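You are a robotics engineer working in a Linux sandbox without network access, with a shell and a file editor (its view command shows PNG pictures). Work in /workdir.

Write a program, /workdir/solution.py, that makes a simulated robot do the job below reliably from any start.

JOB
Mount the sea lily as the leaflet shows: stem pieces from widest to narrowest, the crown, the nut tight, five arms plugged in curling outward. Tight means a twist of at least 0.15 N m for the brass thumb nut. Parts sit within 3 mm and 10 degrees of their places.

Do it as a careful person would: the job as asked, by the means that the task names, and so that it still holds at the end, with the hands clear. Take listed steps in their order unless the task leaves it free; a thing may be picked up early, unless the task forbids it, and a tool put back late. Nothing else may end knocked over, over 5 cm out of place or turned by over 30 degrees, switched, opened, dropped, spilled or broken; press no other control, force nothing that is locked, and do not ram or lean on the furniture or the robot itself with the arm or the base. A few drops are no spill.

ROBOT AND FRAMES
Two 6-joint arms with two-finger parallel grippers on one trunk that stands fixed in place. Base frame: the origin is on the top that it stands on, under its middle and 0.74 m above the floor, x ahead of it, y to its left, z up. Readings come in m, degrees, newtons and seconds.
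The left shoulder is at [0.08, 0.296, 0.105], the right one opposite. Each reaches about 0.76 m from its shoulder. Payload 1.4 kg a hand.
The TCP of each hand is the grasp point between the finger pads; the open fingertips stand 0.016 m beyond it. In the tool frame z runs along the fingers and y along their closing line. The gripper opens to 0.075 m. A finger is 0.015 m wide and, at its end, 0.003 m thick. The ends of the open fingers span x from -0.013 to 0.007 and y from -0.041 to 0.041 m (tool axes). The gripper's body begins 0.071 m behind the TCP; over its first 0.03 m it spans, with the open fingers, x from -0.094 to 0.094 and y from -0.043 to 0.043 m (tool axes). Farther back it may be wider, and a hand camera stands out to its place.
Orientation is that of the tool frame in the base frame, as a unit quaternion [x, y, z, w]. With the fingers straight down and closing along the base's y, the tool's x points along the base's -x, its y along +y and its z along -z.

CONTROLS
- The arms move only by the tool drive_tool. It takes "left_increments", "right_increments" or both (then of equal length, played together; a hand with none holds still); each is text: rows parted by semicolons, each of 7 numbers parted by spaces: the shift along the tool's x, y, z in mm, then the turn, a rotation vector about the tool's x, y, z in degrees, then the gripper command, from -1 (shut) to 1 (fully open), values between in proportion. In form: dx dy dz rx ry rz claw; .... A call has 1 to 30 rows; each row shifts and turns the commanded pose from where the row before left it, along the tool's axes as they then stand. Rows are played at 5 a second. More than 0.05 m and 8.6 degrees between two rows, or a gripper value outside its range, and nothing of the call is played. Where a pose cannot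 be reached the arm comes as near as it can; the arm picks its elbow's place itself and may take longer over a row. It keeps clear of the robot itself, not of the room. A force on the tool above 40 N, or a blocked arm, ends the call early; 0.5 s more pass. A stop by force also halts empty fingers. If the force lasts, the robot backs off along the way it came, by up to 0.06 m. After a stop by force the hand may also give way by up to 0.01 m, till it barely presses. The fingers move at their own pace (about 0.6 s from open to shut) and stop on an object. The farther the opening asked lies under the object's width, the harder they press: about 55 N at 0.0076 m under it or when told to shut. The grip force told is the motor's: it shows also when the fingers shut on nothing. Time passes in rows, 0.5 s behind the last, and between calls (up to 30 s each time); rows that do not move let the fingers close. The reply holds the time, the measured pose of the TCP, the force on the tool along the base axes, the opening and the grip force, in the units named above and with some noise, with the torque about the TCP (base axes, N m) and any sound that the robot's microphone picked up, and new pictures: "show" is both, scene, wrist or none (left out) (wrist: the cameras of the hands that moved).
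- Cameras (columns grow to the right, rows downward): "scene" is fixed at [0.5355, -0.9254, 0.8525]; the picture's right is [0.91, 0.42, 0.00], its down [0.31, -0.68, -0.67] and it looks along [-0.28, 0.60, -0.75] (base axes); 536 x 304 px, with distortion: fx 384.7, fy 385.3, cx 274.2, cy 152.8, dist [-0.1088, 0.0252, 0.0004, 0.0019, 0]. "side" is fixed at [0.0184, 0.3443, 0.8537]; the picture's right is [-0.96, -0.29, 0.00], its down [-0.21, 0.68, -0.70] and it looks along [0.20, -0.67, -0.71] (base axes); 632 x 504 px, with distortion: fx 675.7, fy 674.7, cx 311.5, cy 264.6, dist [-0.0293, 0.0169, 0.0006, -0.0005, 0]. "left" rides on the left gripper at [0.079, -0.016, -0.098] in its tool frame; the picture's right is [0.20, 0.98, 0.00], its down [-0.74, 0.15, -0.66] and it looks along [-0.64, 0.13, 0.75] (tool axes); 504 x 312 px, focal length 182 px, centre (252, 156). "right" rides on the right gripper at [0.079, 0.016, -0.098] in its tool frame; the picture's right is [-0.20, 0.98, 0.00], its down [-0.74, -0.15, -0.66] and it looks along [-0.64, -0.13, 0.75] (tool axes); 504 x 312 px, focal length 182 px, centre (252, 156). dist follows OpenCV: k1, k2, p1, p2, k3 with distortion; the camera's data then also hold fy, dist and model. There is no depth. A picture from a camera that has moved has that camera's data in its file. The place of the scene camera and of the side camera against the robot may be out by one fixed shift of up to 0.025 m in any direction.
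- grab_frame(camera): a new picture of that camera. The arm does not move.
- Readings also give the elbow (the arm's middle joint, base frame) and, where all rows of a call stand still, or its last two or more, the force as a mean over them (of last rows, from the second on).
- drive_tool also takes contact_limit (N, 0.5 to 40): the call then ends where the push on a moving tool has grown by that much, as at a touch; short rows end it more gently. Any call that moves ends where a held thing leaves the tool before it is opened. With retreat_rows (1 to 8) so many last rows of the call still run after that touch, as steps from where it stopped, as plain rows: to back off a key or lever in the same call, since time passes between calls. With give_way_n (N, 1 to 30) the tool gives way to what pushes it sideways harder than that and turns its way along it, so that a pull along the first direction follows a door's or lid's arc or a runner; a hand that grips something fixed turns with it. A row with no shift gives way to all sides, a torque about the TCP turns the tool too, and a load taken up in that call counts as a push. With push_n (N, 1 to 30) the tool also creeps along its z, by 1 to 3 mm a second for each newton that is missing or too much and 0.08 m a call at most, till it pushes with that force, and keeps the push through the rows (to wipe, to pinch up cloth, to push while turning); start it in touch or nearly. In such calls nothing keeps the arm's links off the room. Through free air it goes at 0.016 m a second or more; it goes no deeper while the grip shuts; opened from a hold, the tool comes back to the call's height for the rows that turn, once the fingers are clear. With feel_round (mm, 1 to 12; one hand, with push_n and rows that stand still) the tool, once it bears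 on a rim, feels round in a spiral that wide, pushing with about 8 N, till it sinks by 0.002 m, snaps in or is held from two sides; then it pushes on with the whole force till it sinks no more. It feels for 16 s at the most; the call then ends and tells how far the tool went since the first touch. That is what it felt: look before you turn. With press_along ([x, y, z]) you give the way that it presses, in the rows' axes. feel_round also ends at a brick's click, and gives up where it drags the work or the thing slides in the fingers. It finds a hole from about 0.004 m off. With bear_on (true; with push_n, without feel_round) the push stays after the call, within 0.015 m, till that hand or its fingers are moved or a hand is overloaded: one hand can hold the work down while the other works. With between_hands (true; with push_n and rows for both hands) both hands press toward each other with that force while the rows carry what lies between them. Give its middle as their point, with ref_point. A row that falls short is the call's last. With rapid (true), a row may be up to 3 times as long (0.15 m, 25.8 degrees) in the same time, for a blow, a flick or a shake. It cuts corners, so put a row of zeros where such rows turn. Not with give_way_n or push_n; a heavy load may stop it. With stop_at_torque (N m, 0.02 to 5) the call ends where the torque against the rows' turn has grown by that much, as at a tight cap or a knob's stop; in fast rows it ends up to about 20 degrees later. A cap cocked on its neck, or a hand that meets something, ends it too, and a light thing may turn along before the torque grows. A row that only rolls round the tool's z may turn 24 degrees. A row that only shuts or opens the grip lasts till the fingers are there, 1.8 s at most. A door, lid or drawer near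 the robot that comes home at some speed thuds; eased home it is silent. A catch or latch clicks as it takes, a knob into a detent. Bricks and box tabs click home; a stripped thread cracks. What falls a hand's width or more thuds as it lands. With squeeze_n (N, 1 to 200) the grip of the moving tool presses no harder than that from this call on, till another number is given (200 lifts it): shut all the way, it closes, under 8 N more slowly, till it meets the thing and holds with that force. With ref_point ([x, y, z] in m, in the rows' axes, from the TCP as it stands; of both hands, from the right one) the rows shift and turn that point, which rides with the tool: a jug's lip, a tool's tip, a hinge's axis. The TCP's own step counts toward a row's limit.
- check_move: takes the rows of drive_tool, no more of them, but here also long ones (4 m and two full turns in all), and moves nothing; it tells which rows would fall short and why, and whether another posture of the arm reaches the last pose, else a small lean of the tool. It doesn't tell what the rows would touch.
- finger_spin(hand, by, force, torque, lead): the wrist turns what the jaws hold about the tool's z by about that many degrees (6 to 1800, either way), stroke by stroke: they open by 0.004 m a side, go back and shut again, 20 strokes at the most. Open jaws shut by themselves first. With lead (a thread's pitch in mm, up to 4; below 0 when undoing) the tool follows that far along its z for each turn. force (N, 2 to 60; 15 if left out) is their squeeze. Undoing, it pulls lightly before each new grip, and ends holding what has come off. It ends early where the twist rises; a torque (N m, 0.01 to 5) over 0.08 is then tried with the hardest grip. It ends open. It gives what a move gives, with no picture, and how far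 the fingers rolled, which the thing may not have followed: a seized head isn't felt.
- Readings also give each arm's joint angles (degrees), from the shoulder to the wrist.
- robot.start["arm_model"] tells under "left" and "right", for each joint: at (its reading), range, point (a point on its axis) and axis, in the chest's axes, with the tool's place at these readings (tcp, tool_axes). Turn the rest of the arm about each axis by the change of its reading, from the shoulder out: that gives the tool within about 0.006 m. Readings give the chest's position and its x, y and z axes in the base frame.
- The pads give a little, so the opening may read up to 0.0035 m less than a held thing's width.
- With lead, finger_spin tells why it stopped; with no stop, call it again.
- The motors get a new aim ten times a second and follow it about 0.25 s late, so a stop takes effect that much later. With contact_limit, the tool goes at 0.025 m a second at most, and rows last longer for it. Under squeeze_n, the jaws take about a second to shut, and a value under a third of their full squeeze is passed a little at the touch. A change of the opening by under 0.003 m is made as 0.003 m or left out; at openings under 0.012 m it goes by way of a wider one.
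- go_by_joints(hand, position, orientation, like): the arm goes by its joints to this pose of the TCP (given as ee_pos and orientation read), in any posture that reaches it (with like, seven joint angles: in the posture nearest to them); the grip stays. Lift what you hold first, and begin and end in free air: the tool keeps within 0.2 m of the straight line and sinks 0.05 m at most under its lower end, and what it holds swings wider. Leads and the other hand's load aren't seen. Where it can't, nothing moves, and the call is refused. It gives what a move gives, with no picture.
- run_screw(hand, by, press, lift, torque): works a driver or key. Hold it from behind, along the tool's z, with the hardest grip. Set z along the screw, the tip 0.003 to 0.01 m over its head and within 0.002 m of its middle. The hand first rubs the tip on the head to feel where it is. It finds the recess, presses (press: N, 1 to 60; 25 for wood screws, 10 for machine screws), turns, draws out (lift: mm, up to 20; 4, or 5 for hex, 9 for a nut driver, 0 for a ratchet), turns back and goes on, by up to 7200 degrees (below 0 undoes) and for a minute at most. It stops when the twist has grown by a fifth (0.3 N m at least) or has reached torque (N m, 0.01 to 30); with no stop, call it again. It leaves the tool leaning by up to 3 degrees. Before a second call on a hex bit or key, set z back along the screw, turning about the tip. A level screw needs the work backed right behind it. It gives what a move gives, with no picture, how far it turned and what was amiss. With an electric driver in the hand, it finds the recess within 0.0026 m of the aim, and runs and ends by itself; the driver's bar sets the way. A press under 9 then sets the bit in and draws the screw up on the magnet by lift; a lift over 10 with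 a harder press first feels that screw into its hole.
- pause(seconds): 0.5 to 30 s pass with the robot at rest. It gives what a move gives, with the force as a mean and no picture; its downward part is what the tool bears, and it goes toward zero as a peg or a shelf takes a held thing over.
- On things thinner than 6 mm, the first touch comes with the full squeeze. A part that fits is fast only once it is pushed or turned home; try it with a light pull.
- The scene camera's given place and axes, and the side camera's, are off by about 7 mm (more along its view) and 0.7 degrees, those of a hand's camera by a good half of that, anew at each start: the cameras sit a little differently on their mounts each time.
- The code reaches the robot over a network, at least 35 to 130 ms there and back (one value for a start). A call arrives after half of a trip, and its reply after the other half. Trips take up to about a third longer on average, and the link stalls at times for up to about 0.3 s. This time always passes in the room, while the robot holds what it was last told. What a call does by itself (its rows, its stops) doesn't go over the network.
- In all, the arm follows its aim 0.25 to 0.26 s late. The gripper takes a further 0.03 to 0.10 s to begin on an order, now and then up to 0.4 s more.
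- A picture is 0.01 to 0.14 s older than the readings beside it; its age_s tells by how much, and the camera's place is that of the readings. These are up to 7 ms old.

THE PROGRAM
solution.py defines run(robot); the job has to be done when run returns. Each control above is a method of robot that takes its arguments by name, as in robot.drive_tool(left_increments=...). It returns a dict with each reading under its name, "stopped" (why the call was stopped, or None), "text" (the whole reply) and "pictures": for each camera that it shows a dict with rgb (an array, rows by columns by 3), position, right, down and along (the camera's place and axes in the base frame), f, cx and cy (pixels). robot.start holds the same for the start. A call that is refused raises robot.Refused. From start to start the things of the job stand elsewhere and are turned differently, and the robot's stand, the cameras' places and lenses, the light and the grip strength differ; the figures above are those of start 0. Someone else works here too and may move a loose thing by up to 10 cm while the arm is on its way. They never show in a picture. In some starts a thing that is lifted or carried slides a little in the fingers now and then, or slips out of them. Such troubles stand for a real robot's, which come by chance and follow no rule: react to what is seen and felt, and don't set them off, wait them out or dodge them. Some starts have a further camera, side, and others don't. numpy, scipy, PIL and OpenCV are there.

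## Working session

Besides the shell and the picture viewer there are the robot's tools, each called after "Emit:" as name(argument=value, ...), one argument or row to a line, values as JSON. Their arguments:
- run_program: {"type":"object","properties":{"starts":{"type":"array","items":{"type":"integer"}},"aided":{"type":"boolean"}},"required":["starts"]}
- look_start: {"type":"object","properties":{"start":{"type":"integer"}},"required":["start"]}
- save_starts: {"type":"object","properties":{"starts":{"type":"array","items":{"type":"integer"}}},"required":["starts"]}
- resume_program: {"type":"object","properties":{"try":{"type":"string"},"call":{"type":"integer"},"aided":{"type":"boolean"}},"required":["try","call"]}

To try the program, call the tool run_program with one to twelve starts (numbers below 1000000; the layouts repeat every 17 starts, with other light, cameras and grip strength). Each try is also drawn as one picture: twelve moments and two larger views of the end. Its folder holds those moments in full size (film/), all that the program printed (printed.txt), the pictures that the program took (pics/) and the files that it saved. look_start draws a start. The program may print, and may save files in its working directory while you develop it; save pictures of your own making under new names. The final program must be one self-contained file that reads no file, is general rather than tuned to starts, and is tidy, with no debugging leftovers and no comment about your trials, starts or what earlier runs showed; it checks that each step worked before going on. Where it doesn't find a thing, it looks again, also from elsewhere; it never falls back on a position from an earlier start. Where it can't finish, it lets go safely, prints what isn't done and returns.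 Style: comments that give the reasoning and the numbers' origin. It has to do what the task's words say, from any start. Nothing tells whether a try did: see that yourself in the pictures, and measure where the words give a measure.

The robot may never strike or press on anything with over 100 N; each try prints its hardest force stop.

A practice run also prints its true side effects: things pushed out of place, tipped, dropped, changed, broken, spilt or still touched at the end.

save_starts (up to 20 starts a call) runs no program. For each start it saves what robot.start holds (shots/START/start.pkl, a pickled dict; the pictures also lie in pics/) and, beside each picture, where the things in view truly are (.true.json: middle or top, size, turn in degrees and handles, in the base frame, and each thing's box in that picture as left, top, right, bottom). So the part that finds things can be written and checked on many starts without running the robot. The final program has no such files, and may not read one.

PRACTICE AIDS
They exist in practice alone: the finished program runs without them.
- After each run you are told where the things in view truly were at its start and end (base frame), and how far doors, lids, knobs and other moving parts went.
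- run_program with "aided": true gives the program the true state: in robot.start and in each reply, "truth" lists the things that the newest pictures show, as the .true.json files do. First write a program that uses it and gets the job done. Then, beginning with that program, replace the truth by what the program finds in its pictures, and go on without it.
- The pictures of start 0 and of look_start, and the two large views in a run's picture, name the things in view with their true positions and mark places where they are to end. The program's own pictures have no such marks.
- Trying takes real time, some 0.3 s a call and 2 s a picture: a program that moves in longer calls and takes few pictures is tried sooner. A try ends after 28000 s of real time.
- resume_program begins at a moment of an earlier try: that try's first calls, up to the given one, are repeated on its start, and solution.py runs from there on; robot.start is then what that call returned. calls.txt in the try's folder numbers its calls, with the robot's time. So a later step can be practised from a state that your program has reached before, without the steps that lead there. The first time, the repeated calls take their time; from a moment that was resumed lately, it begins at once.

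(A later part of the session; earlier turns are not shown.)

```bash
cd /workdir && ls && wc -l src/*.py dev/*.py && cat dev/mk.sh && cat dev/x12.py && cat dev/harness.py && cat dev/off.py && ls /tmp/*.py
```

```text
dev
pics
runs
shots
solution.py
src
start0
tools_dump.py
   223 src/a_core.py
   200 src/b_view.py
   178 src/c_find.py
   103 src/d_shapes.py
    71 src/d_t_parts.py
   286 src/e_hand.py
   198 src/f_job.py
   157 src/g_parts.py
   129 src/h_stack.py
   337 src/i_arms.py
   130 dev/ba.py
    29 dev/e1.py
    38 dev/e2.py
    46 dev/e3.py
    51 dev/e4.py
    31 dev/e5.py
    25 dev/e6.py
     7 dev/ed.py
    43 dev/edge.py
    53 dev/g_nut_old.py
   182 dev/h_arms_old.py
    57 dev/harness.py
    31 dev/kin.py
    18 dev/lay.py
    42 dev/lib0.py
    98 dev/lib1.py
    19 dev/mont.py
    59 dev/off.py
    10 dev/t1.py
    13 dev/t2.py
    19 dev/t3.py
    33 dev/t4.py
    14 dev/t5.py
    57 dev/t6.py
    37 dev/t7.py
    12 dev/taps.py
    11 dev/u1.py
    12 dev/u2.py
    15 dev/u3.py
    13 dev/u4.py
    12 dev/u5.py
    36 dev/u6.py
     7 dev/u7.py
    12 dev/u8.py
    11 dev/u9.py
     5 dev/v1.py
    14 dev/v2.py
     9 dev/v3.py
    12 dev/v4.py
    10 dev/v5.py
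     4 dev/v6.py
    27 dev/v7.py
    18 dev/v8.py
     5 dev/w1.py
    25 dev/w2.py
     8 dev/w3.py
    11 dev/w4.py
    20 dev/w5.py
     4 dev/w6.py
    14 dev/w7.py
    17 dev/w8.py
    18 dev/w9.py
    32 dev/x1.py
    28 dev/x10.py
    24 dev/x11.py
     4 dev/x12.py
    26 dev/x13.py
     8 dev/x2.py
     8 dev/x3.py
    30 dev/x4.py
    10 dev/x5.py
    27 dev/x6.py
    17 dev/x7.py
    15 dev/x8.py
     8 dev/x9.py
    13 dev/y1.py
    13 dev/y10.py
    20 dev/y11.py
     8 dev/y2.py
    24 dev/y3.py
    11 dev/y4.py
    12 dev/y5.py
    12 dev/y6.py
    24 dev/y7.py
     9 dev/y8.py
    11 dev/y9.py
  3780 total
#!/bin/bash
cd /workdir; cat src/[a-y]_*.py $1 dev/harness.py > solution.py; python3 -c "import ast;ast.parse(open('solution.py').read())"

def run(robot):
    Job(robot).build()
_QUIET=('tap','stroke','grip','down','saved','at rod','mounted','more','near holder','over crown','turned','in','grip arm','crown','plan','stack','lifted','base','holder','nut touch','nut tight','curl')

import pickle as _pk, traceback as _tb
np.set_printoptions(precision=2,suppress=True,linewidth=220)
def _slim(r,i):
    r=dict(r);P={}
    for c,p in r.get('pictures',{}).items():
        cv2.imwrite(f'img_{i}_{c}.png',np.asarray(p['rgb'])[...,::-1]);P[c]={a:b for a,b in p.items() if a!='rgb'}
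    r['pictures']=P
    return r
class _Log:
    def __init__(s,robot): s.r=robot;s.start=robot.start;s.Refused=robot.Refused;s.log=[('start',{},dict(robot.start))];s.t=0
    def __getattr__(s,n):
        f=getattr(s.r,n)
        def g(**k):
            r=f(**k);s.log.append((n,k,_slim(r,len(s.log))));s.t=r.get('time',s.t)
            ex=[l for l in r['text'].split('\n') if not l.startswith(('stops so far','left_','right_','time','chest','right joints allow','left joints allow','every row'))]
            if ex and n!='check_move': say('   >>',n,{a:b for a,b in k.items() if 'incre' not in a},*[e.replace("right hand out of reach, approached as far as the arm can","OOR").replace("; the commanded pose is now the measured one","")[:130] for e in ex])
            return r
        return g
_L=None
_QUIET=globals().get("_QUIET",())
def say(*a):
    if _QUIET and str(a[0]).strip() in _QUIET:
        open("more.txt","a").write(" ".join(map(str,("[%d]"%(len(_L.log)-1),*a)))+"\n");return
    print('[%d %.0f]'%(len(_L.log)-1,_L.t),*[('%.4g'%x if isinstance(x,float) else x) for x in a])
_run=run
def run(robot):
    global _L
    _L=_Log(robot)
    try: _run(_L)
    except Exception: print(" | ".join(l.strip() for l in _tb.format_exc().split("\n") if "File" in l or (l and l[0]!=" "))[-420:])
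    finally:
        if 'REPLAY' not in globals(): _pk.dump(_L.log,open('log.pkl','wb'))

def save(job,tag):
    r=job.hand.robot;job.hand.robot=None
    _pk.dump(_flat(job),open(f'state_{tag}.pkl','wb'));job.hand.robot=r;job.views=[]
    say('saved',tag)
def _flat(o):
    n=type(o).__name__
    if n=='View':
        d=dict(o.__dict__);d['matches']={};d['features']=None;d['rgb']=d['rgb'].astype(np.uint8);return ('@','View',d)
    if n in('Job','Hand','Model','Kinematics'): return ('@',n,{k:_flat(v) for k,v in o.__dict__.items()})
    if type(o) is list: return [_flat(v) for v in o]
    return o
def _unflat(o):
    if type(o) is tuple and len(o)==3 and isinstance(o[0],str) and o[0]=='@':
        c=globals()[o[1]];x=c.__new__(c);x.__dict__={k:_unflat(v) for k,v in o[2].items()}
        if o[1]=='View': x.rgb=x.rgb.astype(np.float32)
        return x
    if type(o) is list: return [_unflat(v) for v in o]
    return o
def restore(robot,run,tag):
    job=_unflat(_pk.load(open(f'/workdir/runs/{run}/state_{tag}.pkl','rb')));job.hand.robot=robot
    return job
def truth(job,name):
    return [(t['centre'],t['yaw'],t['tilt']) for t in job.hand.reply.get('truth') or [] if name in t['name']]
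import os,glob,pickle,time,sys
os.environ['OMP_NUM_THREADS']='1';os.environ['OPENBLAS_NUM_THREADS']='1'
open('/tmp/all_src.py','w').write(''.join(open(f).read() for f in sorted(glob.glob('/workdir/src/[a-y]_*.py'))));exec(compile(open('/tmp/all_src.py').read(),'/tmp/all_src.py','exec'))
def say(*a): print(*a)
from PIL import Image
np.set_printoptions(precision=2,suppress=True,linewidth=190)
SET=[0,1,2,4,5,6,7,9,10,12,14,16]
def load(run):
    L=pickle.load(open(f'/workdir/runs/{run}/log.pkl','rb'))
    st=L[0]['reply'];model=Model(st);V=[];q=model.joints(st);side=np.zeros(6)
    for l in L[1:]:
        r=l['reply']
        if 'right_joint angles' not in r: continue
        q2=model.joints(r);side=np.clip(side+(q2-q)/np.radians(0.11),-1,1);q=q2
        if 'right' in r.get('pictures',{}):
            v=View(model,r,side);v.tag=l['tag'];v.truth=r.get('truth');V.append(v)
    return model,V,st
def dump(name,*o):
    pickle.dump(o,open(f'/workdir/dev/{name}.pkl','wb'))
def get(name): return pickle.load(open(f'/workdir/dev/{name}.pkl','rb'))
def show(ims,cols,scale=1,out='/workdir/pics/v.png'):
    ims=[np.clip(i,0,255).astype(np.uint8) for i in ims]
    ims=[cv2.resize(i if i.ndim==3 and i.shape[2]==3 else np.dstack([i]*3),None,fx=scale,fy=scale,interpolation=cv2.INTER_CUBIC if scale>=1 else cv2.INTER_AREA) for i in ims]
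    H=max(i.shape[0] for i in ims);W=max(i.shape[1] for i in ims)
    ims=[np.pad(i,((0,H-i.shape[0]),(0,W-i.shape[1]),(0,0))) for i in ims]
    ims+= [ims[0]*0]*(-len(ims)%cols)
    Image.fromarray(np.vstack([np.hstack(ims[i:i+cols]) for i in range(0,len(ims),cols)])).save(out)
def truths(V):
    T={}
    for v in V[::-1]:
        for t in v.truth or []: T[t['name']]=t
    return T
def gauge(V):
    """rigid map truth frame -> my frame, from the discs"""
    T=truths(V);A=[];B=[]
    for g in group_discs([d for v in V[:15] for d in find_discs(v)],0.012):
        if len(g)<2: continue
        t=min(T.values(),key=lambda t:norm(np.array(t['centre'][:2])-g[0].top[:2]))
        A.append(t['centre'][:2]);B.append(np.mean([d.top[:2] for d in g[:3]],0))
    A=np.array(A);B=np.array(B);a=A-A.mean(0);b=B-B.mean(0)
    ang=np.degrees(np.arctan2((a[:,0]*b[:,1]-a[:,1]*b[:,0]).sum(),(a*b).sum()));R=yawed(ang)
    return frame(np.r_[B.mean(0),0]-R@np.r_[A.mean(0),0],R),ang
_h=open('/workdir/dev/harness.py').read();exec(_h[_h.index('def _flat'):_h.index('def truth(')].replace('_pk','pickle'))
def replay(run,tag='survey',job=None):
    """job at the checkpoint, and per call (index,name,kwargs,reply,q,side,view)"""
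    job=job or restore(None,run,tag);m=job.hand.model
    L=pickle.load(open(f'/workdir/runs/{run}/log.pkl','rb'));q=None;side=np.zeros(6);out=[]
    for i,(n,k,r) in enumerate(L):
        if 'right_joint angles' not in r: out.append(None);continue
        for c,p in r.get('pictures',{}).items():
            if 'rgb' not in p: p['rgb']=cv2.imread(f'/workdir/runs/{run}/img_{i}_{c}.png')[...,::-1].copy()
        q2=m.joints(r)
        if q is not None: side=np.clip(side+(q2-q)/np.radians(0.12),-1,1)
        q=q2
        out.append(dict(i=i,n=n,k=k,r=r,q=q,side=side,pose=m.tool(q,side),v=View(m,r,side) if 'right' in r.get('pictures',{}) else None))
    return job,out
def crop(v,at,h=50,w=None):
    c=v.pixels(np.array(at)) if len(at)==3 else at
    return cv2.getRectSubPix(v.rgb,(2*(w or h),2*h),(float(round(c[0]))-0.5,float(round(c[1]))-0.5))
/tmp/a.py
/tmp/all_src.py
/tmp/b.py
/tmp/c.py
/tmp/curl.py
/tmp/la.py
```

```bash
cd /workdir && cat src/a_core.py src/b_view.py
```

```text
from collections import namedtuple
from functools import lru_cache
from itertools import chain, product

import cv2
import numpy as np
from scipy.linalg import block_diag
from scipy.ndimage import gaussian_filter1d
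from scipy.sparse.csgraph import shortest_path
from scipy.spatial.transform import Rotation

UP = np.array([0.0, 0.0, 1.0])
EYE = np.eye(3)


class Trouble(Exception):
    """A step could not be done or did not work."""


class Slipped(Trouble):
    """The hand has lost what it held."""


# ---------------------------------------------------------------- geometry

def rot(vector):
    return cv2.Rodrigues(np.asarray(vector, float))[0]


def rotvec(matrix):
    return Rotation.from_matrix(matrix).as_rotvec()


def frame(position, axes=EYE):
    pose = np.eye(4)
    pose[:3, :3], pose[:3, 3] = axes, position
    return pose


def place(pose, points):
    """Points given in a frame, seen from outside it."""
    return np.asarray(points) @ pose[:3, :3].T + pose[:3, 3]


def inverse(pose):
    return frame(-pose[:3, :3].T @ pose[:3, 3], pose[:3, :3].T)


def shifted(pose, by):
    return frame(pose[:3, 3] + by, pose[:3, :3])


def gap(a, b):
    """Shift and turn (base axes) that take pose a to pose b."""
    return np.r_[b[:3, 3] - a[:3, 3], rotvec(b[:3, :3] @ a[:3, :3].T)]


def stepped(pose, by):
    return frame(pose[:3, 3] + by[:3], rot(by[3:]) @ pose[:3, :3])


def heading(degrees):
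    a = np.radians(degrees)
    return np.stack([np.cos(a), np.sin(a), np.zeros_like(a)], -1)


def bearing(vector):
    return np.degrees(np.arctan2(vector[1], vector[0]))


def wrap(degrees, period=360):
    return (degrees + period / 2) % period - period / 2


def yawed(degrees):
    return rot(UP * np.radians(degrees))


def facing(yaw, lean):
    """Tool axes with a level closing line: the hand camera looks toward yaw, and the
    fingers lean that way from straight down."""
    return yawed(yaw) @ np.diag([-1.0, 1.0, -1.0]) @ rot([0, -np.radians(lean), 0])


def lean_of(pose):
    """The lean with which facing() gives these tool axes."""
    return np.degrees(np.arctan2(-pose[2, 0], -pose[2, 2]))


def backed(pose):
    """Where the hand is before it slides its fingers round a thing."""
    return shifted(pose, -0.04 * pose[:3, 2])


def norm(vector):
    return np.linalg.norm(vector, axis=-1)


# ---------------------------------------------------------------- the arm

class Kinematics:
    """The right arm as the motors see it. Angles are in radians."""
    JOINTS = [0, 1, 3, 4, 5, 6]  # the third reading is a joint that this arm lacks

    def __init__(self, start):
        model, chest = start['arm_model']['right'], np.array(start['chest position'])
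        self.zero = np.radians(model['at'])[self.JOINTS]
        self.limits = np.radians(model['range'])[self.JOINTS]
        self.points = np.array(model['point'])[self.JOINTS] + chest
        axes = np.array(model['axis'])[self.JOINTS]
        self.axes = axes / norm(axes)[:, None]
        self.tool = frame(model['tcp'] + chest, Rotation.from_matrix(np.array(model['tool_axes']).T).as_matrix())
        self.foot = self.points[0] * [1, 1, 0]

    def chain(self, q):
        """The tool's pose, and each joint's axis and point."""
        turn, shift, axes, points = EYE, np.zeros(3), np.zeros((6, 3)), np.zeros((6, 3))
        for k in range(6):
            axes[k], points[k] = turn @ self.axes[k], turn @ self.points[k] + shift
            turn = turn @ rot(self.axes[k] * (q[k] - self.zero[k]))
            shift = points[k] - turn @ self.points[k]
        return frame(shift, turn) @ self.tool, axes, points

    def jacobian(self, q):
        pose, axes, points = self.chain(q)
        return pose, np.vstack([np.cross(axes, pose[:3, 3] - points).T, axes.T])

    def solve(self, pose, near=None):
        """Joint angles for a pose, elbow up, or None. The limits are not looked at."""
        if near is None:
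            turn = bearing(pose[:3, 3] - self.foot)
            near = np.radians([turn, 15, 80, 60, 90, wrap(turn - bearing(pose[:3, 1]) + 90)])
        q = np.array(near, float)
        for _ in range(40):
            now, jac = self.jacobian(q)
            error = gap(now, pose)
            if np.abs(error).max() < 1e-5:
                return q
            step = jac.T @ np.linalg.solve(jac @ jac.T + 1e-5 * np.eye(6), error)
            q += step * min(1, 0.45 / np.abs(step).max())
        return None

    def room(self, q):
        """Degrees left to the nearest joint limit."""
        if q is None:
            return -99
        return np.degrees(np.minimum(q - self.limits[:, 0], self.limits[:, 1] - q).min())


class Model:
    """Where the hand and its camera truly are, given the motors' readings.

    The stand leans, each joint has a false zero, sags under its load and has play, and the
    camera sits a little off its drawn place. All of it is new at each start and is found by
    calibrate(). The figures are the typical value and the spread of each kind of error.
    """
    ZERO, SAG, SLACK, PLAY, STAND, MOUNT = (slice(0, 6), slice(6, 12), slice(12, 18), slice(18, 24),
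                                            slice(24, 30), slice(30, 36))
    DEG = np.pi / 180
    TYPICAL = np.r_[np.zeros(6),
                    np.array([0, 0.04, 0.15, 0.35, 1.0, 0.5]) * DEG,
                    np.zeros(6),
                    np.array([-0.12, -0.01, -0.02, 0, -0.05, -0.01]) * DEG,
                    -0.008, 0, 0, 0, -0.85 * DEG, 0,
                    np.zeros(6)]
    SPREAD = np.r_[np.array([0.001, 0.5, 0.4, 2.5, 2.5, 3.5]) * DEG,
                   np.array([0.001, 0.1, 0.15, 0.4, 1.0, 1.0]) * DEG,
                   np.array([0.001, 0.1, 0.001, 0.3, 0.5, 0.5]) * DEG,
                   np.array([0.04, 0.02, 0.02, 0.02, 0.04, 0.04]) * DEG,
                   1e-5, 1e-5, 0.003, 0.2 * DEG, 0.3 * DEG, 0.001 * DEG,
                   0.005, 0.003, 0.005, [0.25 * DEG] * 3]
    MASSES = np.array([1.4, 1.0, 0.45, 0.4, 0.6])  # kg, upper arm to hand; only their ratios matter

    def __init__(self, start):
        self.arm = Kinematics(start)
        self.drawn_mount = inverse(self.arm.tool) @ camera_pose(start['pictures']['right'])
        self.x = self.TYPICAL.copy()

    def joints(self, reply):
        """Joint angles, finer than their readings: the tool's and the camera's poses tell more digits."""
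        q = np.radians(reply['right_joint angles'])[Kinematics.JOINTS]
        pose, jac = self.arm.jacobian(q)
        told = frame(reply['right_ee_pos'], Rotation.from_quat(reply['right_orientation']).as_matrix())
        rows = [(np.eye(6), np.zeros(6), [6e-4] * 6), (jac, gap(pose, told), [1e-4] * 3 + [8e-4] * 3)]
        if 'right' in reply.get('pictures', {}):
            told = camera_pose(reply['pictures']['right']) @ inverse(self.drawn_mount)
            rows.append((jac, gap(pose, told), [1e-4] * 3 + [1e-4] * 3))
        a = np.vstack([j / np.array(s)[:, None] for j, _, s in rows])
        return q + np.linalg.lstsq(a, np.concatenate([e / s for _, e, s in rows]), rcond=None)[0]

    def errors(self, q, side, x):
        """True minus read joint angles; side tells which way each joint last turned."""
        pose, axes, at = self.arm.chain(q)
        middles = np.array([(at[1] + at[2]) / 2, (at[2] + at[3]) / 2, (at[3] + at[4]) / 2,
                            at[5], at[5] + 0.02 * pose[:3, 2]])
        levers = np.cross(UP, axes)
        carried = np.arange(1, 6)[None] >= np.arange(6)[:, None]
        torque = -9.81 * (carried * self.MASSES * np.einsum('jmk,jk->jm', middles - at[:, None], levers)).sum(1)
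        return x[self.ZERO] + x[self.SAG] * torque + x[self.SLACK] * np.tanh(torque / 0.1) + x[self.PLAY] * side

    def stand(self, x):
        at = self.arm.points[0]
        return stepped(frame(at), x[self.STAND]) @ frame(-at)

    def tool(self, q, side=0, x=None):
        x = self.x if x is None else x
        return self.stand(x) @ self.arm.chain(q + self.errors(q, side, x))[0]

    def mount(self, x=None):
        return stepped(self.drawn_mount, (self.x if x is None else x)[self.MOUNT])

    def readings_for(self, pose, side=0, near=None):
        """The joint readings at which the tool truly has this pose, or None."""
        true = self.arm.solve(inverse(self.stand(self.x)) @ pose, near)
        if true is None:
            return None
        return true - self.errors(true - self.errors(true, side, self.x), side, self.x)


def camera_pose(picture):
    axes = np.array([picture['right'], picture['down'], picture['along']]).T
    return frame(picture['position'], Rotation.from_matrix(axes).as_matrix())


# ---------------------------------------------------------------- pictures

def gripper_mask(shape):
    """False where the hand camera sees its own gripper, wide open."""
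    outline = [(203, 133), (220, 233), (257, 253), (320, 250), (297, 117), (313, 117), (420, 217),
               (390, 287), (367, 312), (143, 312), (110, 263), (133, 213)]
    mask = np.ones(shape, np.uint8)
    cv2.fillPoly(mask, [np.array(outline, np.int32)], 0)
    return cv2.erode(mask, np.ones((21, 21), np.uint8)) > 0  # the mount varies by about 10 px


class View:
    """One picture of the right hand's camera and the true pose that it was taken from."""

    def __init__(self, model, reply, side):
        picture = reply['pictures']['right']
        self.rgb = picture['rgb'].astype(np.float32)
        self.f, self.centre = picture['f'], np.array([picture['cx'], picture['cy']]) - 0.5
        self.q, self.side = model.joints(reply), side.copy()
        self.tool = model.tool(self.q, self.side)
        self.pose = self.tool @ model.mount()
        self.free = gripper_mask(self.rgb.shape[:2])
        self.features, self.matches = None, {}

    @property
    def eye(self):
        return self.pose[:3, 3]

    def pixels(self, points):
        local = (points - self.eye) @ self.pose[:3, :3]
        return local[..., :2] / np.maximum(local[..., 2:], 1e-3) * self.f + self.centre

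    def rays(self, pixels):
        flat = (np.asarray(pixels) - self.centre) / self.f
        rays = np.concatenate([flat, np.ones_like(flat[..., :1])], -1) @ self.pose[:3, :3].T
        return rays / norm(rays)[..., None]

    def slide(self, point, z):
        """The point at height z that shows at the same pixel."""
        return self.eye + (point - self.eye) * (z - self.eye[2]) / (point[2] - self.eye[2])

    def sees(self, points, past_gripper=True):
        size = np.array(self.free.shape[::-1])
        at = self.pixels(points)
        inside = ((at > 2) & (at < size - 3)).all(-1)
        if not past_gripper:
            return inside
        at = np.clip(at, 0, size - 1).astype(int)
        return inside & self.free[at[..., 1], at[..., 0]]

    def colours(self, points, image=None):
        return sample(self.rgb if image is None else image, self.pixels(points))


def sample(image, pixels):
    flat = pixels.reshape(-1, 2).astype(np.float32)
    grid = np.resize(flat, (-(-len(flat) // 1000) * 1000, 2)).reshape(-1, 1000, 2)  # remap wants short rows
    values = cv2.remap(image, grid, None, cv2.INTER_CUBIC, borderMode=cv2.BORDER_REPLICATE)
    return values.reshape(grid.shape[0] * 1000, -1)[:len(flat)].reshape(*pixels.shape[:-1], -1)


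def level_grid(middle, half, step, z):
    a = np.arange(-half, half + step / 2, step)
    x, y = np.meshgrid(a + middle[0], a + middle[1], indexing='ij')
    return np.stack([x, y, np.full_like(x, z)], -1)


# ---------------------------------------------------------------- calibration

def find_features(view):
    # The pictures are small, so they are doubled first. SIFT's places are a quarter pixel off.
    grey = cv2.cvtColor(view.rgb, cv2.COLOR_RGB2GRAY).astype(np.uint8)
    grey = cv2.resize(grey, None, fx=2, fy=2, interpolation=cv2.INTER_CUBIC)
    mask = cv2.resize(view.free.astype(np.uint8), grey.shape[::-1], interpolation=cv2.INTER_NEAREST)
    keys, words = cv2.SIFT_create(1500, contrastThreshold=0.015).detectAndCompute(grey, mask)
    if len(keys) < 2:
        return np.zeros((2, 2)), np.zeros((2, 128), np.float32)
    return (np.array([k.pt for k in keys]) + 0.25) / 2 - 0.5, np.sqrt(words / words.sum(1, keepdims=True))


def match(a, b):
    """Pairs of features that look alike and fit one motion of the camera."""
    likeness = a.features[1] @ b.features[1].T
    best, rows = likeness.argmax(1), np.arange(len(likeness))
    top = likeness[rows, best].copy()
    mutual = likeness.argmax(0)[best] == rows
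    likeness[rows, best] = 0
    pairs = np.c_[rows, best][mutual & (1 - top < 0.6 * (1 - likeness.max(1)))]
    if len(pairs) < 12:
        return []
    lens = np.array([[a.f, 0, a.centre[0]], [0, a.f, a.centre[1]], [0, 0, 1]])
    _, good = cv2.findEssentialMat(a.features[0][pairs[:, 0]], b.features[0][pairs[:, 1]], lens,
                                   cv2.RANSAC, 0.999, 0.7)
    return [] if good is None or good.sum() < 12 else pairs[good[:, 0] > 0].tolist()


def feature_tracks(views):
    """For each spot of the room that shows in three pictures or more, its (picture, pixel) pairs."""
    parent = {}

    def root(node):
        while parent.setdefault(node, node) != node:
            node = parent[node]
        return node

    for i, a in enumerate(views):
        a.features = a.features or find_features(a)
        for j, b in enumerate(views[:i]):
            if b not in a.matches:
                a.matches[b] = match(a, b) if a.pose[:3, 2] @ b.pose[:3, 2] > 0.3 else []
            for m, n in a.matches[b]:
                parent[root((i, m))] = root((j, n))
    groups = {}
    for node in list(parent):
        groups.setdefault(root(node), []).append(node)
    return [[(i, views[i].features[0][k]) for i, k in group] for group in groups.values()
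            if len(group) == len({i for i, _ in group}) >= 3]


def triangulate(views, track):
    eyes = np.array([views[i].eye for i, _ in track])
    rays = np.array([views[i].rays(at) for i, at in track])
    across = EYE - rays[:, :, None] * rays[:, None]
    point = np.linalg.solve(across.sum(0) + 1e-9 * EYE, np.einsum('nab,nb->a', across, eyes))
    if ((point - eyes) * rays).sum(1).min() < 0.05 or norm(point) > 6:
        return eyes[0] + 1.5 * rays[0]
    return point


def calibrate(model, views, marks=(), rounds=20):
    """Bundle adjustment: moves the room's spots, the cameras and the arm's errors until all agree.

    marks are (height, track) of spots whose height over the table is known; they level the frame.
    Returns the spots that are well placed, and the median misfit in pixels.
    """
    tracks = feature_tracks(views) + [track for _, track in marks]
    spots = np.array([triangulate(views, track) for track in tracks])
    n, m, p = len(views), len(spots), len(model.x)
    first = spots.copy()
    hold = np.full((m, 3), 0.25)  # a weak tie keeps far spots from running away
    for k, (height, _) in enumerate(marks, m - len(marks)):
        first[k, 2], hold[k, 2] = height, 1 / 0.0002 ** 2
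    cam = np.array([i for track in tracks for i, _ in track])
    spot = np.array([k for k, track in enumerate(tracks) for _ in track])
    seen = np.array([at for track in tracks for _, at in track])
    trust = np.tile([1 / 0.0003 ** 2] * 3 + [1 / np.radians(0.05) ** 2] * 3, n)  # how well the model holds
    f, centre = views[0].f, views[0].centre

    def expected(x):
        mount = model.mount(x)
        return [model.tool(v.q, v.side, x) @ mount for v in views]

    for turn in range(rounds):
        if turn % 7 == 0:
            now = expected(model.x)
            slope = np.array([np.concatenate([gap(a, b) for a, b in zip(now, expected(model.x + 1e-5 * e))])
                              for e in np.eye(p)]).T / 1e-5
        poses = np.array([v.pose for v in views])
        axes, arm = poses[cam, :3, :3], spots[spot] - poses[cam, :3, 3]
        local = np.einsum('nk,nkl->nl', arm, axes)
        depth = np.maximum(local[:, 2:], 0.02)
        miss = seen - (local[:, :2] / depth * f + centre)
        scale = max(0.4, 10 * 0.75 ** (turn * 20 / rounds))  # outliers are weeded out gradually
        weight = 1 / (1 + (norm(miss) / scale) ** 2) ** (1 if turn < 0.7 * rounds else 2) / 0.3 ** 2
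        by_local = np.concatenate([np.eye(2) * (f / depth)[:, None], (-local[:, :2] * f / depth ** 2)[..., None]], 2)
        by_spot = by_local @ axes.transpose(0, 2, 1)
        both = np.concatenate([by_spot, -by_spot, np.cross(by_spot, arm[:, None])], 2)
        hess = np.einsum('n,nab,nac->nbc', weight, both, both)
        grad = np.einsum('n,nab,na->nb', weight, both, miss)
        spot_hess, spot_grad = np.zeros((m, 3, 3)), hold * (first - spots)
        cam_hess, cam_grad, cross = np.zeros((n, 6, 6)), np.zeros((n, 6)), np.zeros((m, n, 6, 3))
        np.add.at(spot_hess, spot, hess[:, :3, :3])
        np.add.at(spot_grad, spot, grad[:, :3])
        np.add.at(cam_hess, cam, hess[:, 3:, 3:])
        np.add.at(cam_grad, cam, grad[:, 3:])
        np.add.at(cross, (spot, cam), hess[:, 3:, :3])
        damping = hold + (25 / norm(spots - poses[0, :3, 3]) ** 2)[:, None]
        loose = np.linalg.inv(spot_hess + EYE * damping[:, None])
        cross = cross.reshape(m, 6 * n, 3)
        carried = cross @ loose

        # The spots are eliminated; the cameras' poses and the model's numbers remain.
        tie = np.c_[np.eye(6 * n), -slope]
        off = np.concatenate([gap(v.pose, pose) for v, pose in zip(views, expected(model.x))])
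        a, b = tie.T @ (trust[:, None] * tie), tie.T @ (trust * off)
        a[:6 * n, :6 * n] += block_diag(*cam_hess) - np.tensordot(carried, cross, ([0, 2], [0, 2]))
        b[:6 * n] += cam_grad.ravel() - np.einsum('mab,mb->a', carried, spot_grad)
        a[6 * n:, 6 * n:] += np.diag(model.SPREAD ** -2)
        b[6 * n:] += (model.TYPICAL - model.x) / model.SPREAD ** 2
        step = np.linalg.solve(a, b)
        spots += np.einsum('mab,mb->ma', loose, spot_grad - np.einsum('mab,a->mb', cross, step[:6 * n]))
        model.x = model.x + step[6 * n:]
        for view, change in zip(views, step[:6 * n].reshape(n, 6)):
            view.pose = stepped(view.pose, change)
    for view in views:
        view.tool = view.pose @ inverse(model.mount())
    firm = (np.bincount(spot, norm(miss) < 0.7, m) >= 3) & (np.trace(loose, axis1=1, axis2=2) < 0.004 ** 2)
    return spots[firm], np.median(norm(miss))
```

```bash
cd /workdir && cat src/c_find.py src/d_shapes.py src/d_t_parts.py
```

```text
# ---------------------------------------------------------------- finding things
# Sizes are in m and were measured from the hand camera's pictures.

TOPS = {'stem': 0.020, 'crown': 0.030, 'nut': 0.012}
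BORE_RADIUS, SOCKET_OUT, CROWN_RADIUS = 0.0034, 0.02125, 0.0292


def pale(rgb):
    """Bright on ivory, brass and wood; at most half of that on the red top and the grey slab."""
    return np.maximum(rgb[..., 1] - 0.75 * rgb[..., 2], 1)


def circle(middle, radius, angles):
    """Points of a level circle and the way it runs there."""
    angles = np.asarray(angles, float)
    return middle + radius * heading(angles), heading(angles + 90)


def polygon(corners, count, margin=0.12):
    """Points on the sides of a polygon and the way it runs there."""
    sides = np.roll(corners, -1, 0) - corners
    share = np.linspace(margin, 1 - margin, count)[:, None, None]
    return (corners + share * sides).reshape(-1, 3), np.tile(sides / norm(sides)[:, None], (count, 1))


def fit_edges(edges, start, spread, reaches=(3, 1.5, 1.2)):
    """Moves a model's numbers until its outlines lie on the pictures' edges.

    edges(x) lists (view, image, points, directions, sign); with a sign, the image has to get
    brighter (1) or darker (-1) toward the left of the outline. Returns the numbers, their
    standard errors and, for each point, whether an edge lies there.
    """
    x, spread = np.array(start, float), np.array(spread, float)

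    def pixels(numbers):
        return np.vstack([view.pixels(points) for view, _, points, _, _ in edges(numbers)])

    for reach in reaches:
        steps = np.arange(-reach - 1, reach + 1.01, 0.25)
        normals, slopes = [], []
        for view, image, points, directions, sign in edges(x):
            at = view.pixels(points)
            along = view.pixels(points + 1e-4 * directions) - at
            left = np.c_[along[:, 1], -along[:, 0]] / norm(along)[:, None]
            change = 4 * gaussian_filter1d(sample(image, at[:, None] + steps[:, None] * left[:, None]), 2, 1, 1)
            normals.append(left)
            slopes.append((sign * change.mean(2) if sign else norm(change))[:, 3:-3] * view.sees(points, False)[:, None])
        normals, slopes, steps = np.vstack(normals), np.vstack(slopes), steps[3:-3]
        rows, peak = np.arange(len(slopes)), np.clip(slopes.argmax(1), 1, len(steps) - 2)
        a, b, c = (slopes[rows, peak + k] for k in (-1, 0, 1))
        found = (b > 2) & (b >= a) & (b >= c)
        offset = steps[peak] + 0.25 * np.clip(0.5 * (a - c) / np.minimum(a + c - 2 * b, -1e-9), -1, 1)
        here = pixels(x)
        jac = np.array([((pixels(x + 1e-5 * e) - here) * normals).sum(1) for e in np.eye(len(x))]).T / 1e-5
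        step = np.zeros(len(x))
        for turn in range(8):
            weight = found / (1 + ((offset - jac @ step) / max(0.35, reach * 0.6 ** turn)) ** 2) ** 2 / 0.3 ** 2
            hess = jac.T @ (jac * weight[:, None]) + np.diag(spread ** -2)
            step = np.linalg.solve(hess, jac.T @ (weight * offset) + (start - x) / spread ** 2)
        x = x + step
    return x, np.sqrt(np.diag(np.linalg.inv(hess))), found & (np.abs(offset - jac @ step) < 0.7)


def hole_middle(view, guess, radius=BORE_RADIUS):
    """The middle of a dark round hole in a level face, as the centre of its darkness."""
    image, middle = pale(view.rgb), np.array(guess, float)
    for _ in range(4):
        grid = level_grid(middle, 0.006, 0.0003, middle[2])
        out, shade = norm(grid - middle), view.colours(grid, image)[..., 0]
        face = np.median(shade[(out > radius + 0.0015) & (out < radius + 0.0026)])
        dark = np.clip((0.85 - shade / face) / 0.25, 0, 1) * (out < radius + 0.0013)
        if dark.sum() < 30:
            return None
        middle = (grid * dark[..., None]).sum((0, 1)) / dark.sum()
    return middle


Disc = namedtuple('Disc', 'kind top radius view')


def find_discs(view):
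    """The stem pieces, crown and nut that stand on the table in this picture.

    Seen from above, each is a pale disc round a dark bore. Its far rim stands clear against the
    table and gives the radius; the near rim blends into its own side.
    """
    z, step = TOPS['stem'], 0.001
    image, height = pale(view.rgb), view.eye[2] - z
    reach = min(0.34, 2.0 * height)
    grid = level_grid(view.eye + 0.4 * reach * heading(bearing(view.pose[:3, 2])), reach, step, z)
    shade = np.log(np.maximum(cv2.GaussianBlur(view.colours(grid, image)[..., 0], (0, 0), 0.8), 1))
    ring = (np.abs(np.hypot(*np.mgrid[-7:8, -7:8]) - 6) < 0.5).astype(np.uint8)
    depth = cv2.GaussianBlur(cv2.erode(shade, ring) - shade, (0, 0), 1)
    peaks = (depth > 0.12) & (depth == cv2.dilate(depth, np.ones((7, 7)))) & view.sees(grid, False)
    discs, radii = [], np.arange(0.0055, 0.036, 0.00025)
    for guess in grid[peaks & (norm((grid - view.eye)[..., :2]) < reach)]:
        middle = hole_middle(view, guess)
        if middle is None:
            continue
        spokes = heading(bearing(middle - view.eye) + np.linspace(-100, 100, 25))
        profiles = view.colours(middle + radii[:, None] * spokes[:, None], image)[..., 0]
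        face = np.median(profiles[:, 1:6])
        rough = np.median(radii[(profiles < 0.68 * face).argmax(1)])
        fall = gaussian_filter1d(profiles, 3, 1, 1) * (np.abs(radii - rough) < 0.003)
        rims = radii[fall.argmin(1)]
        radius = np.median(rims)
        beyond = middle + (radius + 0.004) * spokes
        outside = view.colours(beyond)
        true_rim = ((np.abs(rims - radius) < 0.0007 + 0.04 * radius) & (pale(outside) < 0.66 * face)
                    & (outside[:, 0] > 1.12 * outside[:, 1]) & view.sees(beyond, False))
        if not 0.007 < radius < 0.034 or true_rim.mean() < 0.6:
            continue
        colour, table = np.median(view.colours(middle + 0.0065 * spokes), 0), np.median(outside[true_rim], 0)
        brassy = colour[1] / (colour[2] + 1) > 1.5 * table[1] / (table[2] + 1)
        kind = 'crown' if radius > 0.024 else 'nut' if brassy else 'stem'
        top = view.slide(middle, TOPS[kind])
        discs.append(Disc(kind, top, rims[true_rim].mean() * (view.eye[2] - top[2]) / height, view))
    return discs


def group_discs(discs, within):
    """Sightings sorted into one list for each thing, the nearest sighting first."""
    groups = []
    for disc in sorted(discs, key=lambda d: norm(d.top - d.view.eye)):
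        for group in groups:
            if group[0].kind == disc.kind and norm(group[0].top - disc.top) < within:
                group.append(disc)
                break
        else:
            groups.append([disc])
    return groups


def level_marks(views):
    """The parts' bores, whose heights are known, as marks for calibrate()."""
    groups = group_discs([d for view in views for d in find_discs(view)], 0.018)
    return [(group[0].top[2], [(views.index(d.view), d.view.pixels(d.top)) for d in group])
            for group in groups if len({d.view for d in group}) == len(group) > 1]


def socket_outlines(x, z, sockets):
    """Sockets of a crown at (x, y, yaw): 6.4 by 4.5 mm, 21.25 mm from its middle."""
    corners = np.array([(-3.2, -2.25, 0), (3.2, -2.25, 0), (3.2, 2.25, 0), (-3.2, 2.25, 0)]) / 1000 + [SOCKET_OUT, 0, 0]
    sides = [polygon(place(frame([x[0], x[1], z], rot(UP * x[2]) @ yawed(72 * k)), corners), 4, 0.22) for k in sockets]
    return np.vstack([points for points, _ in sides]), np.vstack([directions for _, directions in sides])


def fit_crown(view, top, yaw, free):
    """(x, y, yaw of socket 0) of a crown whose top is near `top`, and the share of the free sockets' edges found."""
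    image, round_it = pale(view.rgb), np.arange(0, 360, 10)

    def rim(x):
        return view, view.rgb, *circle(np.r_[x[:2], top[2]], CROWN_RADIUS, round_it), 0

    middle = np.r_[fit_edges(lambda x: [rim(x)], top[:2], [0.002] * 2, (4, 2, 1.2))[0], top[2]]
    yaws = np.arange(0, 72.0) if yaw is None else np.degrees(yaw) + np.arange(-30.0, 31)
    spokes = heading(yaws[:, None] + 72 * np.array(free))

    def shade(out, aside=0.0):
        return np.log(np.maximum(view.colours(middle + out * spokes + aside * np.cross(UP, spokes), image)[..., 0], 1))

    dark = np.minimum(shade(SOCKET_OUT, 0.0048), shade(SOCKET_OUT, -0.0048))
    dark = np.clip(dark - (shade(SOCKET_OUT) + shade(SOCKET_OUT + 0.0015)) / 2, -0.1, 1).sum(1)
    x, _, good = fit_edges(lambda x: [(view, image, *socket_outlines(x, top[2], free), 0), rim(x)],
                           [*middle[:2], np.radians(yaws[gaussian_filter1d(dark, 2).argmax()])], [0.001, 0.001, 0.05],
                           (1.5, 1.2, 1.2))
    return x, good[:-len(round_it)].mean()



def stack_height(view, rod):
    """Where the dark rod comes out of the pale stack."""
    z = np.arange(0.02, 0.165, 0.001)
    near_side = rod + 0.003 * heading(bearing(view.eye - rod)) + z[:, None] * UP
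    shade = np.log(np.maximum(view.colours(near_side, pale(view.rgb))[:, 0], 1))
    fall = np.convolve(shade, np.repeat([-1, 1], 10), 'valid')
    return z[10 + fall.argmax()] + 0.002  # the bore's dark gap begins that much lower

# Outlines about the rod and about the holder's middle, their heights, and their tints beside the table's.
# The holder is plain: its sides look like its top, so on the near side its foot makes the outline.
Shape = namedtuple('Shape', 'name corners tint plain')
SLAB = Shape('base', np.array([(-90, 12.4, 26), (-60, -62.4, 26), (55, -62.3, 26), (87.7, -25.2, 26),
                               (80, 39.7, 26), (30, 67.7, 26), (-49.9, 60.1, 26)]) / 1000, np.array([-0.31, -0.05]), False)
HOLDER = Shape('arm holder', np.array([(-90, -30, 20), (90, -30, 20), (90, 30, 20), (-90, 30, 20)]) / 1000,
               np.array([-0.12, 0.30]), True)
TABLE_TINT = (0.32, 0.06)


def tint(rgb):
    """Red over green and green over blue, as logarithms: shade does not change them."""
    return -np.diff(np.log(np.maximum(rgb, 0) + 4), axis=-1)


def likeness(tints, to):
    return np.exp(-((tints - to) ** 2).sum(-1) / (2 * 0.1 ** 2))


def flat_pose(x):
    return frame([x[0], x[1], 0], rot(UP * x[2]))


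def search_shape(views, shape, middle, half):
    """Rough place of a flat block: its own tint inside its footprint and the table's round it."""
    step = 0.004
    grid = level_grid(middle, half + 0.1, step, shape.corners[0, 2])
    votes, count = np.zeros(grid.shape[:2], np.float32), np.zeros(grid.shape[:2], np.float32)
    for view in views:
        valid = view.sees(grid) & view.sees(grid * [1, 1, 0]) & (norm(grid - view.eye) < 3.5 * view.eye[2])
        tints, table = tint(view.colours(np.array([grid, grid * [1, 1, 0]]))), np.array(TABLE_TINT)
        for _ in range(2):
            weight = likeness(tints[1], table) * valid + 1e-9
            table = (tints[1] * weight[..., None]).sum((0, 1)) / weight.sum()
        # A place is in the footprint only if the block shows both at its top's height and at the table's.
        toward = (tints - table) @ shape.tint / norm(shape.tint)
        strong = np.clip(toward - norm(shape.tint), 0, 0.5)[..., None] * shape.tint / norm(shape.tint)
        votes += valid * (likeness(tints - strong, table + shape.tint).min(0) - likeness(tints, table).max(0))
        count += valid
    evidence = votes / np.maximum(count, 1)
    best = (-1, None)
    for yaw in np.radians(np.arange(0, 360, 4)):
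        inside = np.zeros((59, 59), np.uint8)
        outline = place(flat_pose([0, 0, yaw]), shape.corners)[:, 1::-1] / step + 29
        cv2.fillPoly(inside, [np.round(outline * 16).astype(np.int32)], 1, shift=4)
        round_it = cv2.dilate(inside, np.ones((7, 7), np.uint8)) - inside
        score = cv2.filter2D(evidence, -1, inside / inside.sum() - round_it / round_it.sum())[25:-25, 25:-25]
        if score.max() > best[0]:
            at = grid[25:-25, 25:-25][np.unravel_index(score.argmax(), score.shape)]
            best = (score.max(), np.array([at[0], at[1], yaw]))
    return best


def fit_shape(views, shape, x, reaches=(4, 2, 1.5)):
    """Exact place (x, y, yaw) of a block from its outline, or None where too little of that shows."""
    top, directions = polygon(shape.corners, 14)
    shown = []
    for view in views:
        inward = ((place(inverse(flat_pose(x)), view.eye) - top) * np.cross(UP, directions)).sum(1)
        points = np.where((inward < 0)[:, None] & shape.plain, top * [1, 1, 0], top)
        part = view.sees(place(flat_pose(x), points))
        if part.mean() > 0.25:
            shown.append((view, points[part], directions[part]))
    if not shown:
        return None

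    def edges(x):
        pose = flat_pose(x)
        return [(view, view.rgb, place(pose, points), ways @ pose[:3, :3].T, 0) for view, points, ways in shown]

    x, error, good = fit_edges(edges, x, [0.01, 0.01, 0.1], reaches)
    return x if good.mean() > 0.45 and error[:2].max() < 0.0005 else None


def find_shape(views, shape, middle, half):
    score, x = search_shape(views, shape, middle, half)
    return fit_shape(views, shape, x) if score > 0.6 else None


def easel_blocks(spots):
    """The leaflet's easel as stacked obstacles, from the spots on its printed face.

    The face is 0.42 m wide and 0.265 m high, and rises at 60 degrees.
    """
    spots = spots[(spots[:, 2] > 0.008) & (spots[:, 2] < 0.28) & (norm(spots - [0.55, -0.1, 0.1]) < 0.45)]
    best = (0, None, None)
    for yaw in range(-20, 110) if len(spots) else ():
        feet = spots @ heading(yaw) - spots[:, 2] / np.tan(np.radians(60))
        close = np.abs(feet[:, None] - feet) < 0.004
        best = max(best, (close.sum(1).max(), yaw, close[close.sum(1).argmax()]), key=lambda b: b[0])
    count, yaw, on_face = best
    if count < 15:
        return np.zeros((0, 8))
    spots, back, along = spots[on_face], heading(yaw), heading(yaw + 90)
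    foot = np.median(spots @ back - spots[:, 2] / np.tan(np.radians(60)))
    low, high = np.percentile(spots @ along, [1, 99])
    half = max(0.21, 0.42 - (high - low) / 2 - 0.012)  # the part that wasn't seen may lie at either end
    fronts = foot + np.arange(12) * 0.022 / np.tan(np.radians(60))
    return np.vstack([block(back * (front + foot + 0.2) / 2 + along * (low + high) / 2, 0.022 * (k + 1),
                            half=((foot + 0.2 - front) / 2, half), yaw=np.radians(yaw))
                      for k, front in enumerate(fronts)])


# ---------------------------------------------------------------- the parts' shapes

Part = namedtuple('Part', 'kind radius height')
PARTS = {name: Part(kind, radius, TOPS[kind]) for name, kind, radius in [
    ('widest stem piece', 'stem', 0.0178), ('wide stem piece', 'stem', 0.0155),
    ('middling stem piece', 'stem', 0.01325), ('narrow stem piece', 'stem', 0.0109),
    ('narrowest stem piece', 'stem', 0.00885), ('crown', 'crown', CROWN_RADIUS), ('nut', 'nut', 0.0113)]}
# An arm as balls (x, y, z, radius) about the top of its peg; it curls toward x.
ARM = np.array([(0, 0, -9, 3), (0, 0, -4, 3), (0, 0, 0, 4.3), (0.45, 0, 10, 4), (1.3, 0, 20, 3.7), (2.4, 0, 30, 3.5),
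                (4.1, 0, 40, 3.3), (7.2, 0, 50, 3.1), (12.9, 0, 60, 3), (21.5, 0, 70, 2.7), (33, 0, 78, 2.5),
                (38, 0, 81, 2)]) / 1000
PEG, ARM_LEAN = 0.012, np.radians(2.3)


def stands(pose):
    return abs(pose[2, 2]) > 0.7


def upright(name, pose):
    """Stem pieces and the nut are alike at both ends."""
    return name != 'arm' and stands(pose) and (pose[2, 2] > 0 or name != 'crown')


def part_balls(name, pose):
    """A part as balls. A round part's frame lies in its middle, with z along its bore."""
    if name == 'arm':
        return np.c_[place(pose, ARM[:, :3]), np.maximum(ARM[:, 3], 0.0045)]  # with its feathers
    return np.array([[*pose[:3, 3], PARTS[name].radius]])


def part_blocks(name, pose):
    if name == 'arm':
        return np.vstack([block(b, b[2] + b[3], b[3], foot=b[2] - b[3]) for b in part_balls(name, pose)])
    _, radius, height = PARTS[name]
    return block(pose[:3, 3], 2 * pose[2, 3] - lowest(name, pose), radius if stands(pose) else np.hypot(radius, height / 2))


def lowest(name, pose):
    if name == 'arm':
        return (place(pose, ARM[:, :3])[:, 2] - ARM[:, 3]).min()
    _, radius, height = PARTS[name]
    return pose[2, 3] - height / 2 * abs(pose[2, 2]) - radius * norm(pose[:2, 2])


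def settled(name, pose, floor=0.0):
    """How a part comes to rest that is let go of in this pose."""
    if name != 'arm':
        axis = UP * np.sign(pose[2, 2]) if stands(pose) else heading(bearing(pose[:3, 2]))
        across = heading(90 if stands(pose) else bearing(axis) + 90)
        pose = frame(pose[:3, 3], np.c_[np.cross(across, axis), across, axis])
    return shifted(pose, (floor - lowest(name, pose)) * UP)


def stalk_grasp(stand, swing, lean):
    """A grasp on a standing arm, `swing` degrees round from straight behind its curl.

    It is 42 mm up the stalk, so that the camera clears the table and the crown.
    """
    low, high = place(stand, ARM[[6, 7], :3])
    turn = bearing(stand[:3, 0]) - swing
    tip = -np.arctan2(heading(turn + 90) @ (high - low), (high - low)[2])  # lays the pads along the stalk
    axes = rot(heading(turn) * tip) @ facing(turn, lean)
    return frame(0.8 * low + 0.2 * high - 0.005 * axes[:, 2], axes)


def in_sight(point, eye, balls, margin):
    """Whether the line from a point to the eye passes all balls."""
    way = (eye - point) / norm(eye - point)
    along = np.maximum((balls[:, :3] - point) @ way, 0)
    return (norm(balls[:, :3] - point - along[:, None] * way) > balls[:, 3] + margin).all()
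```

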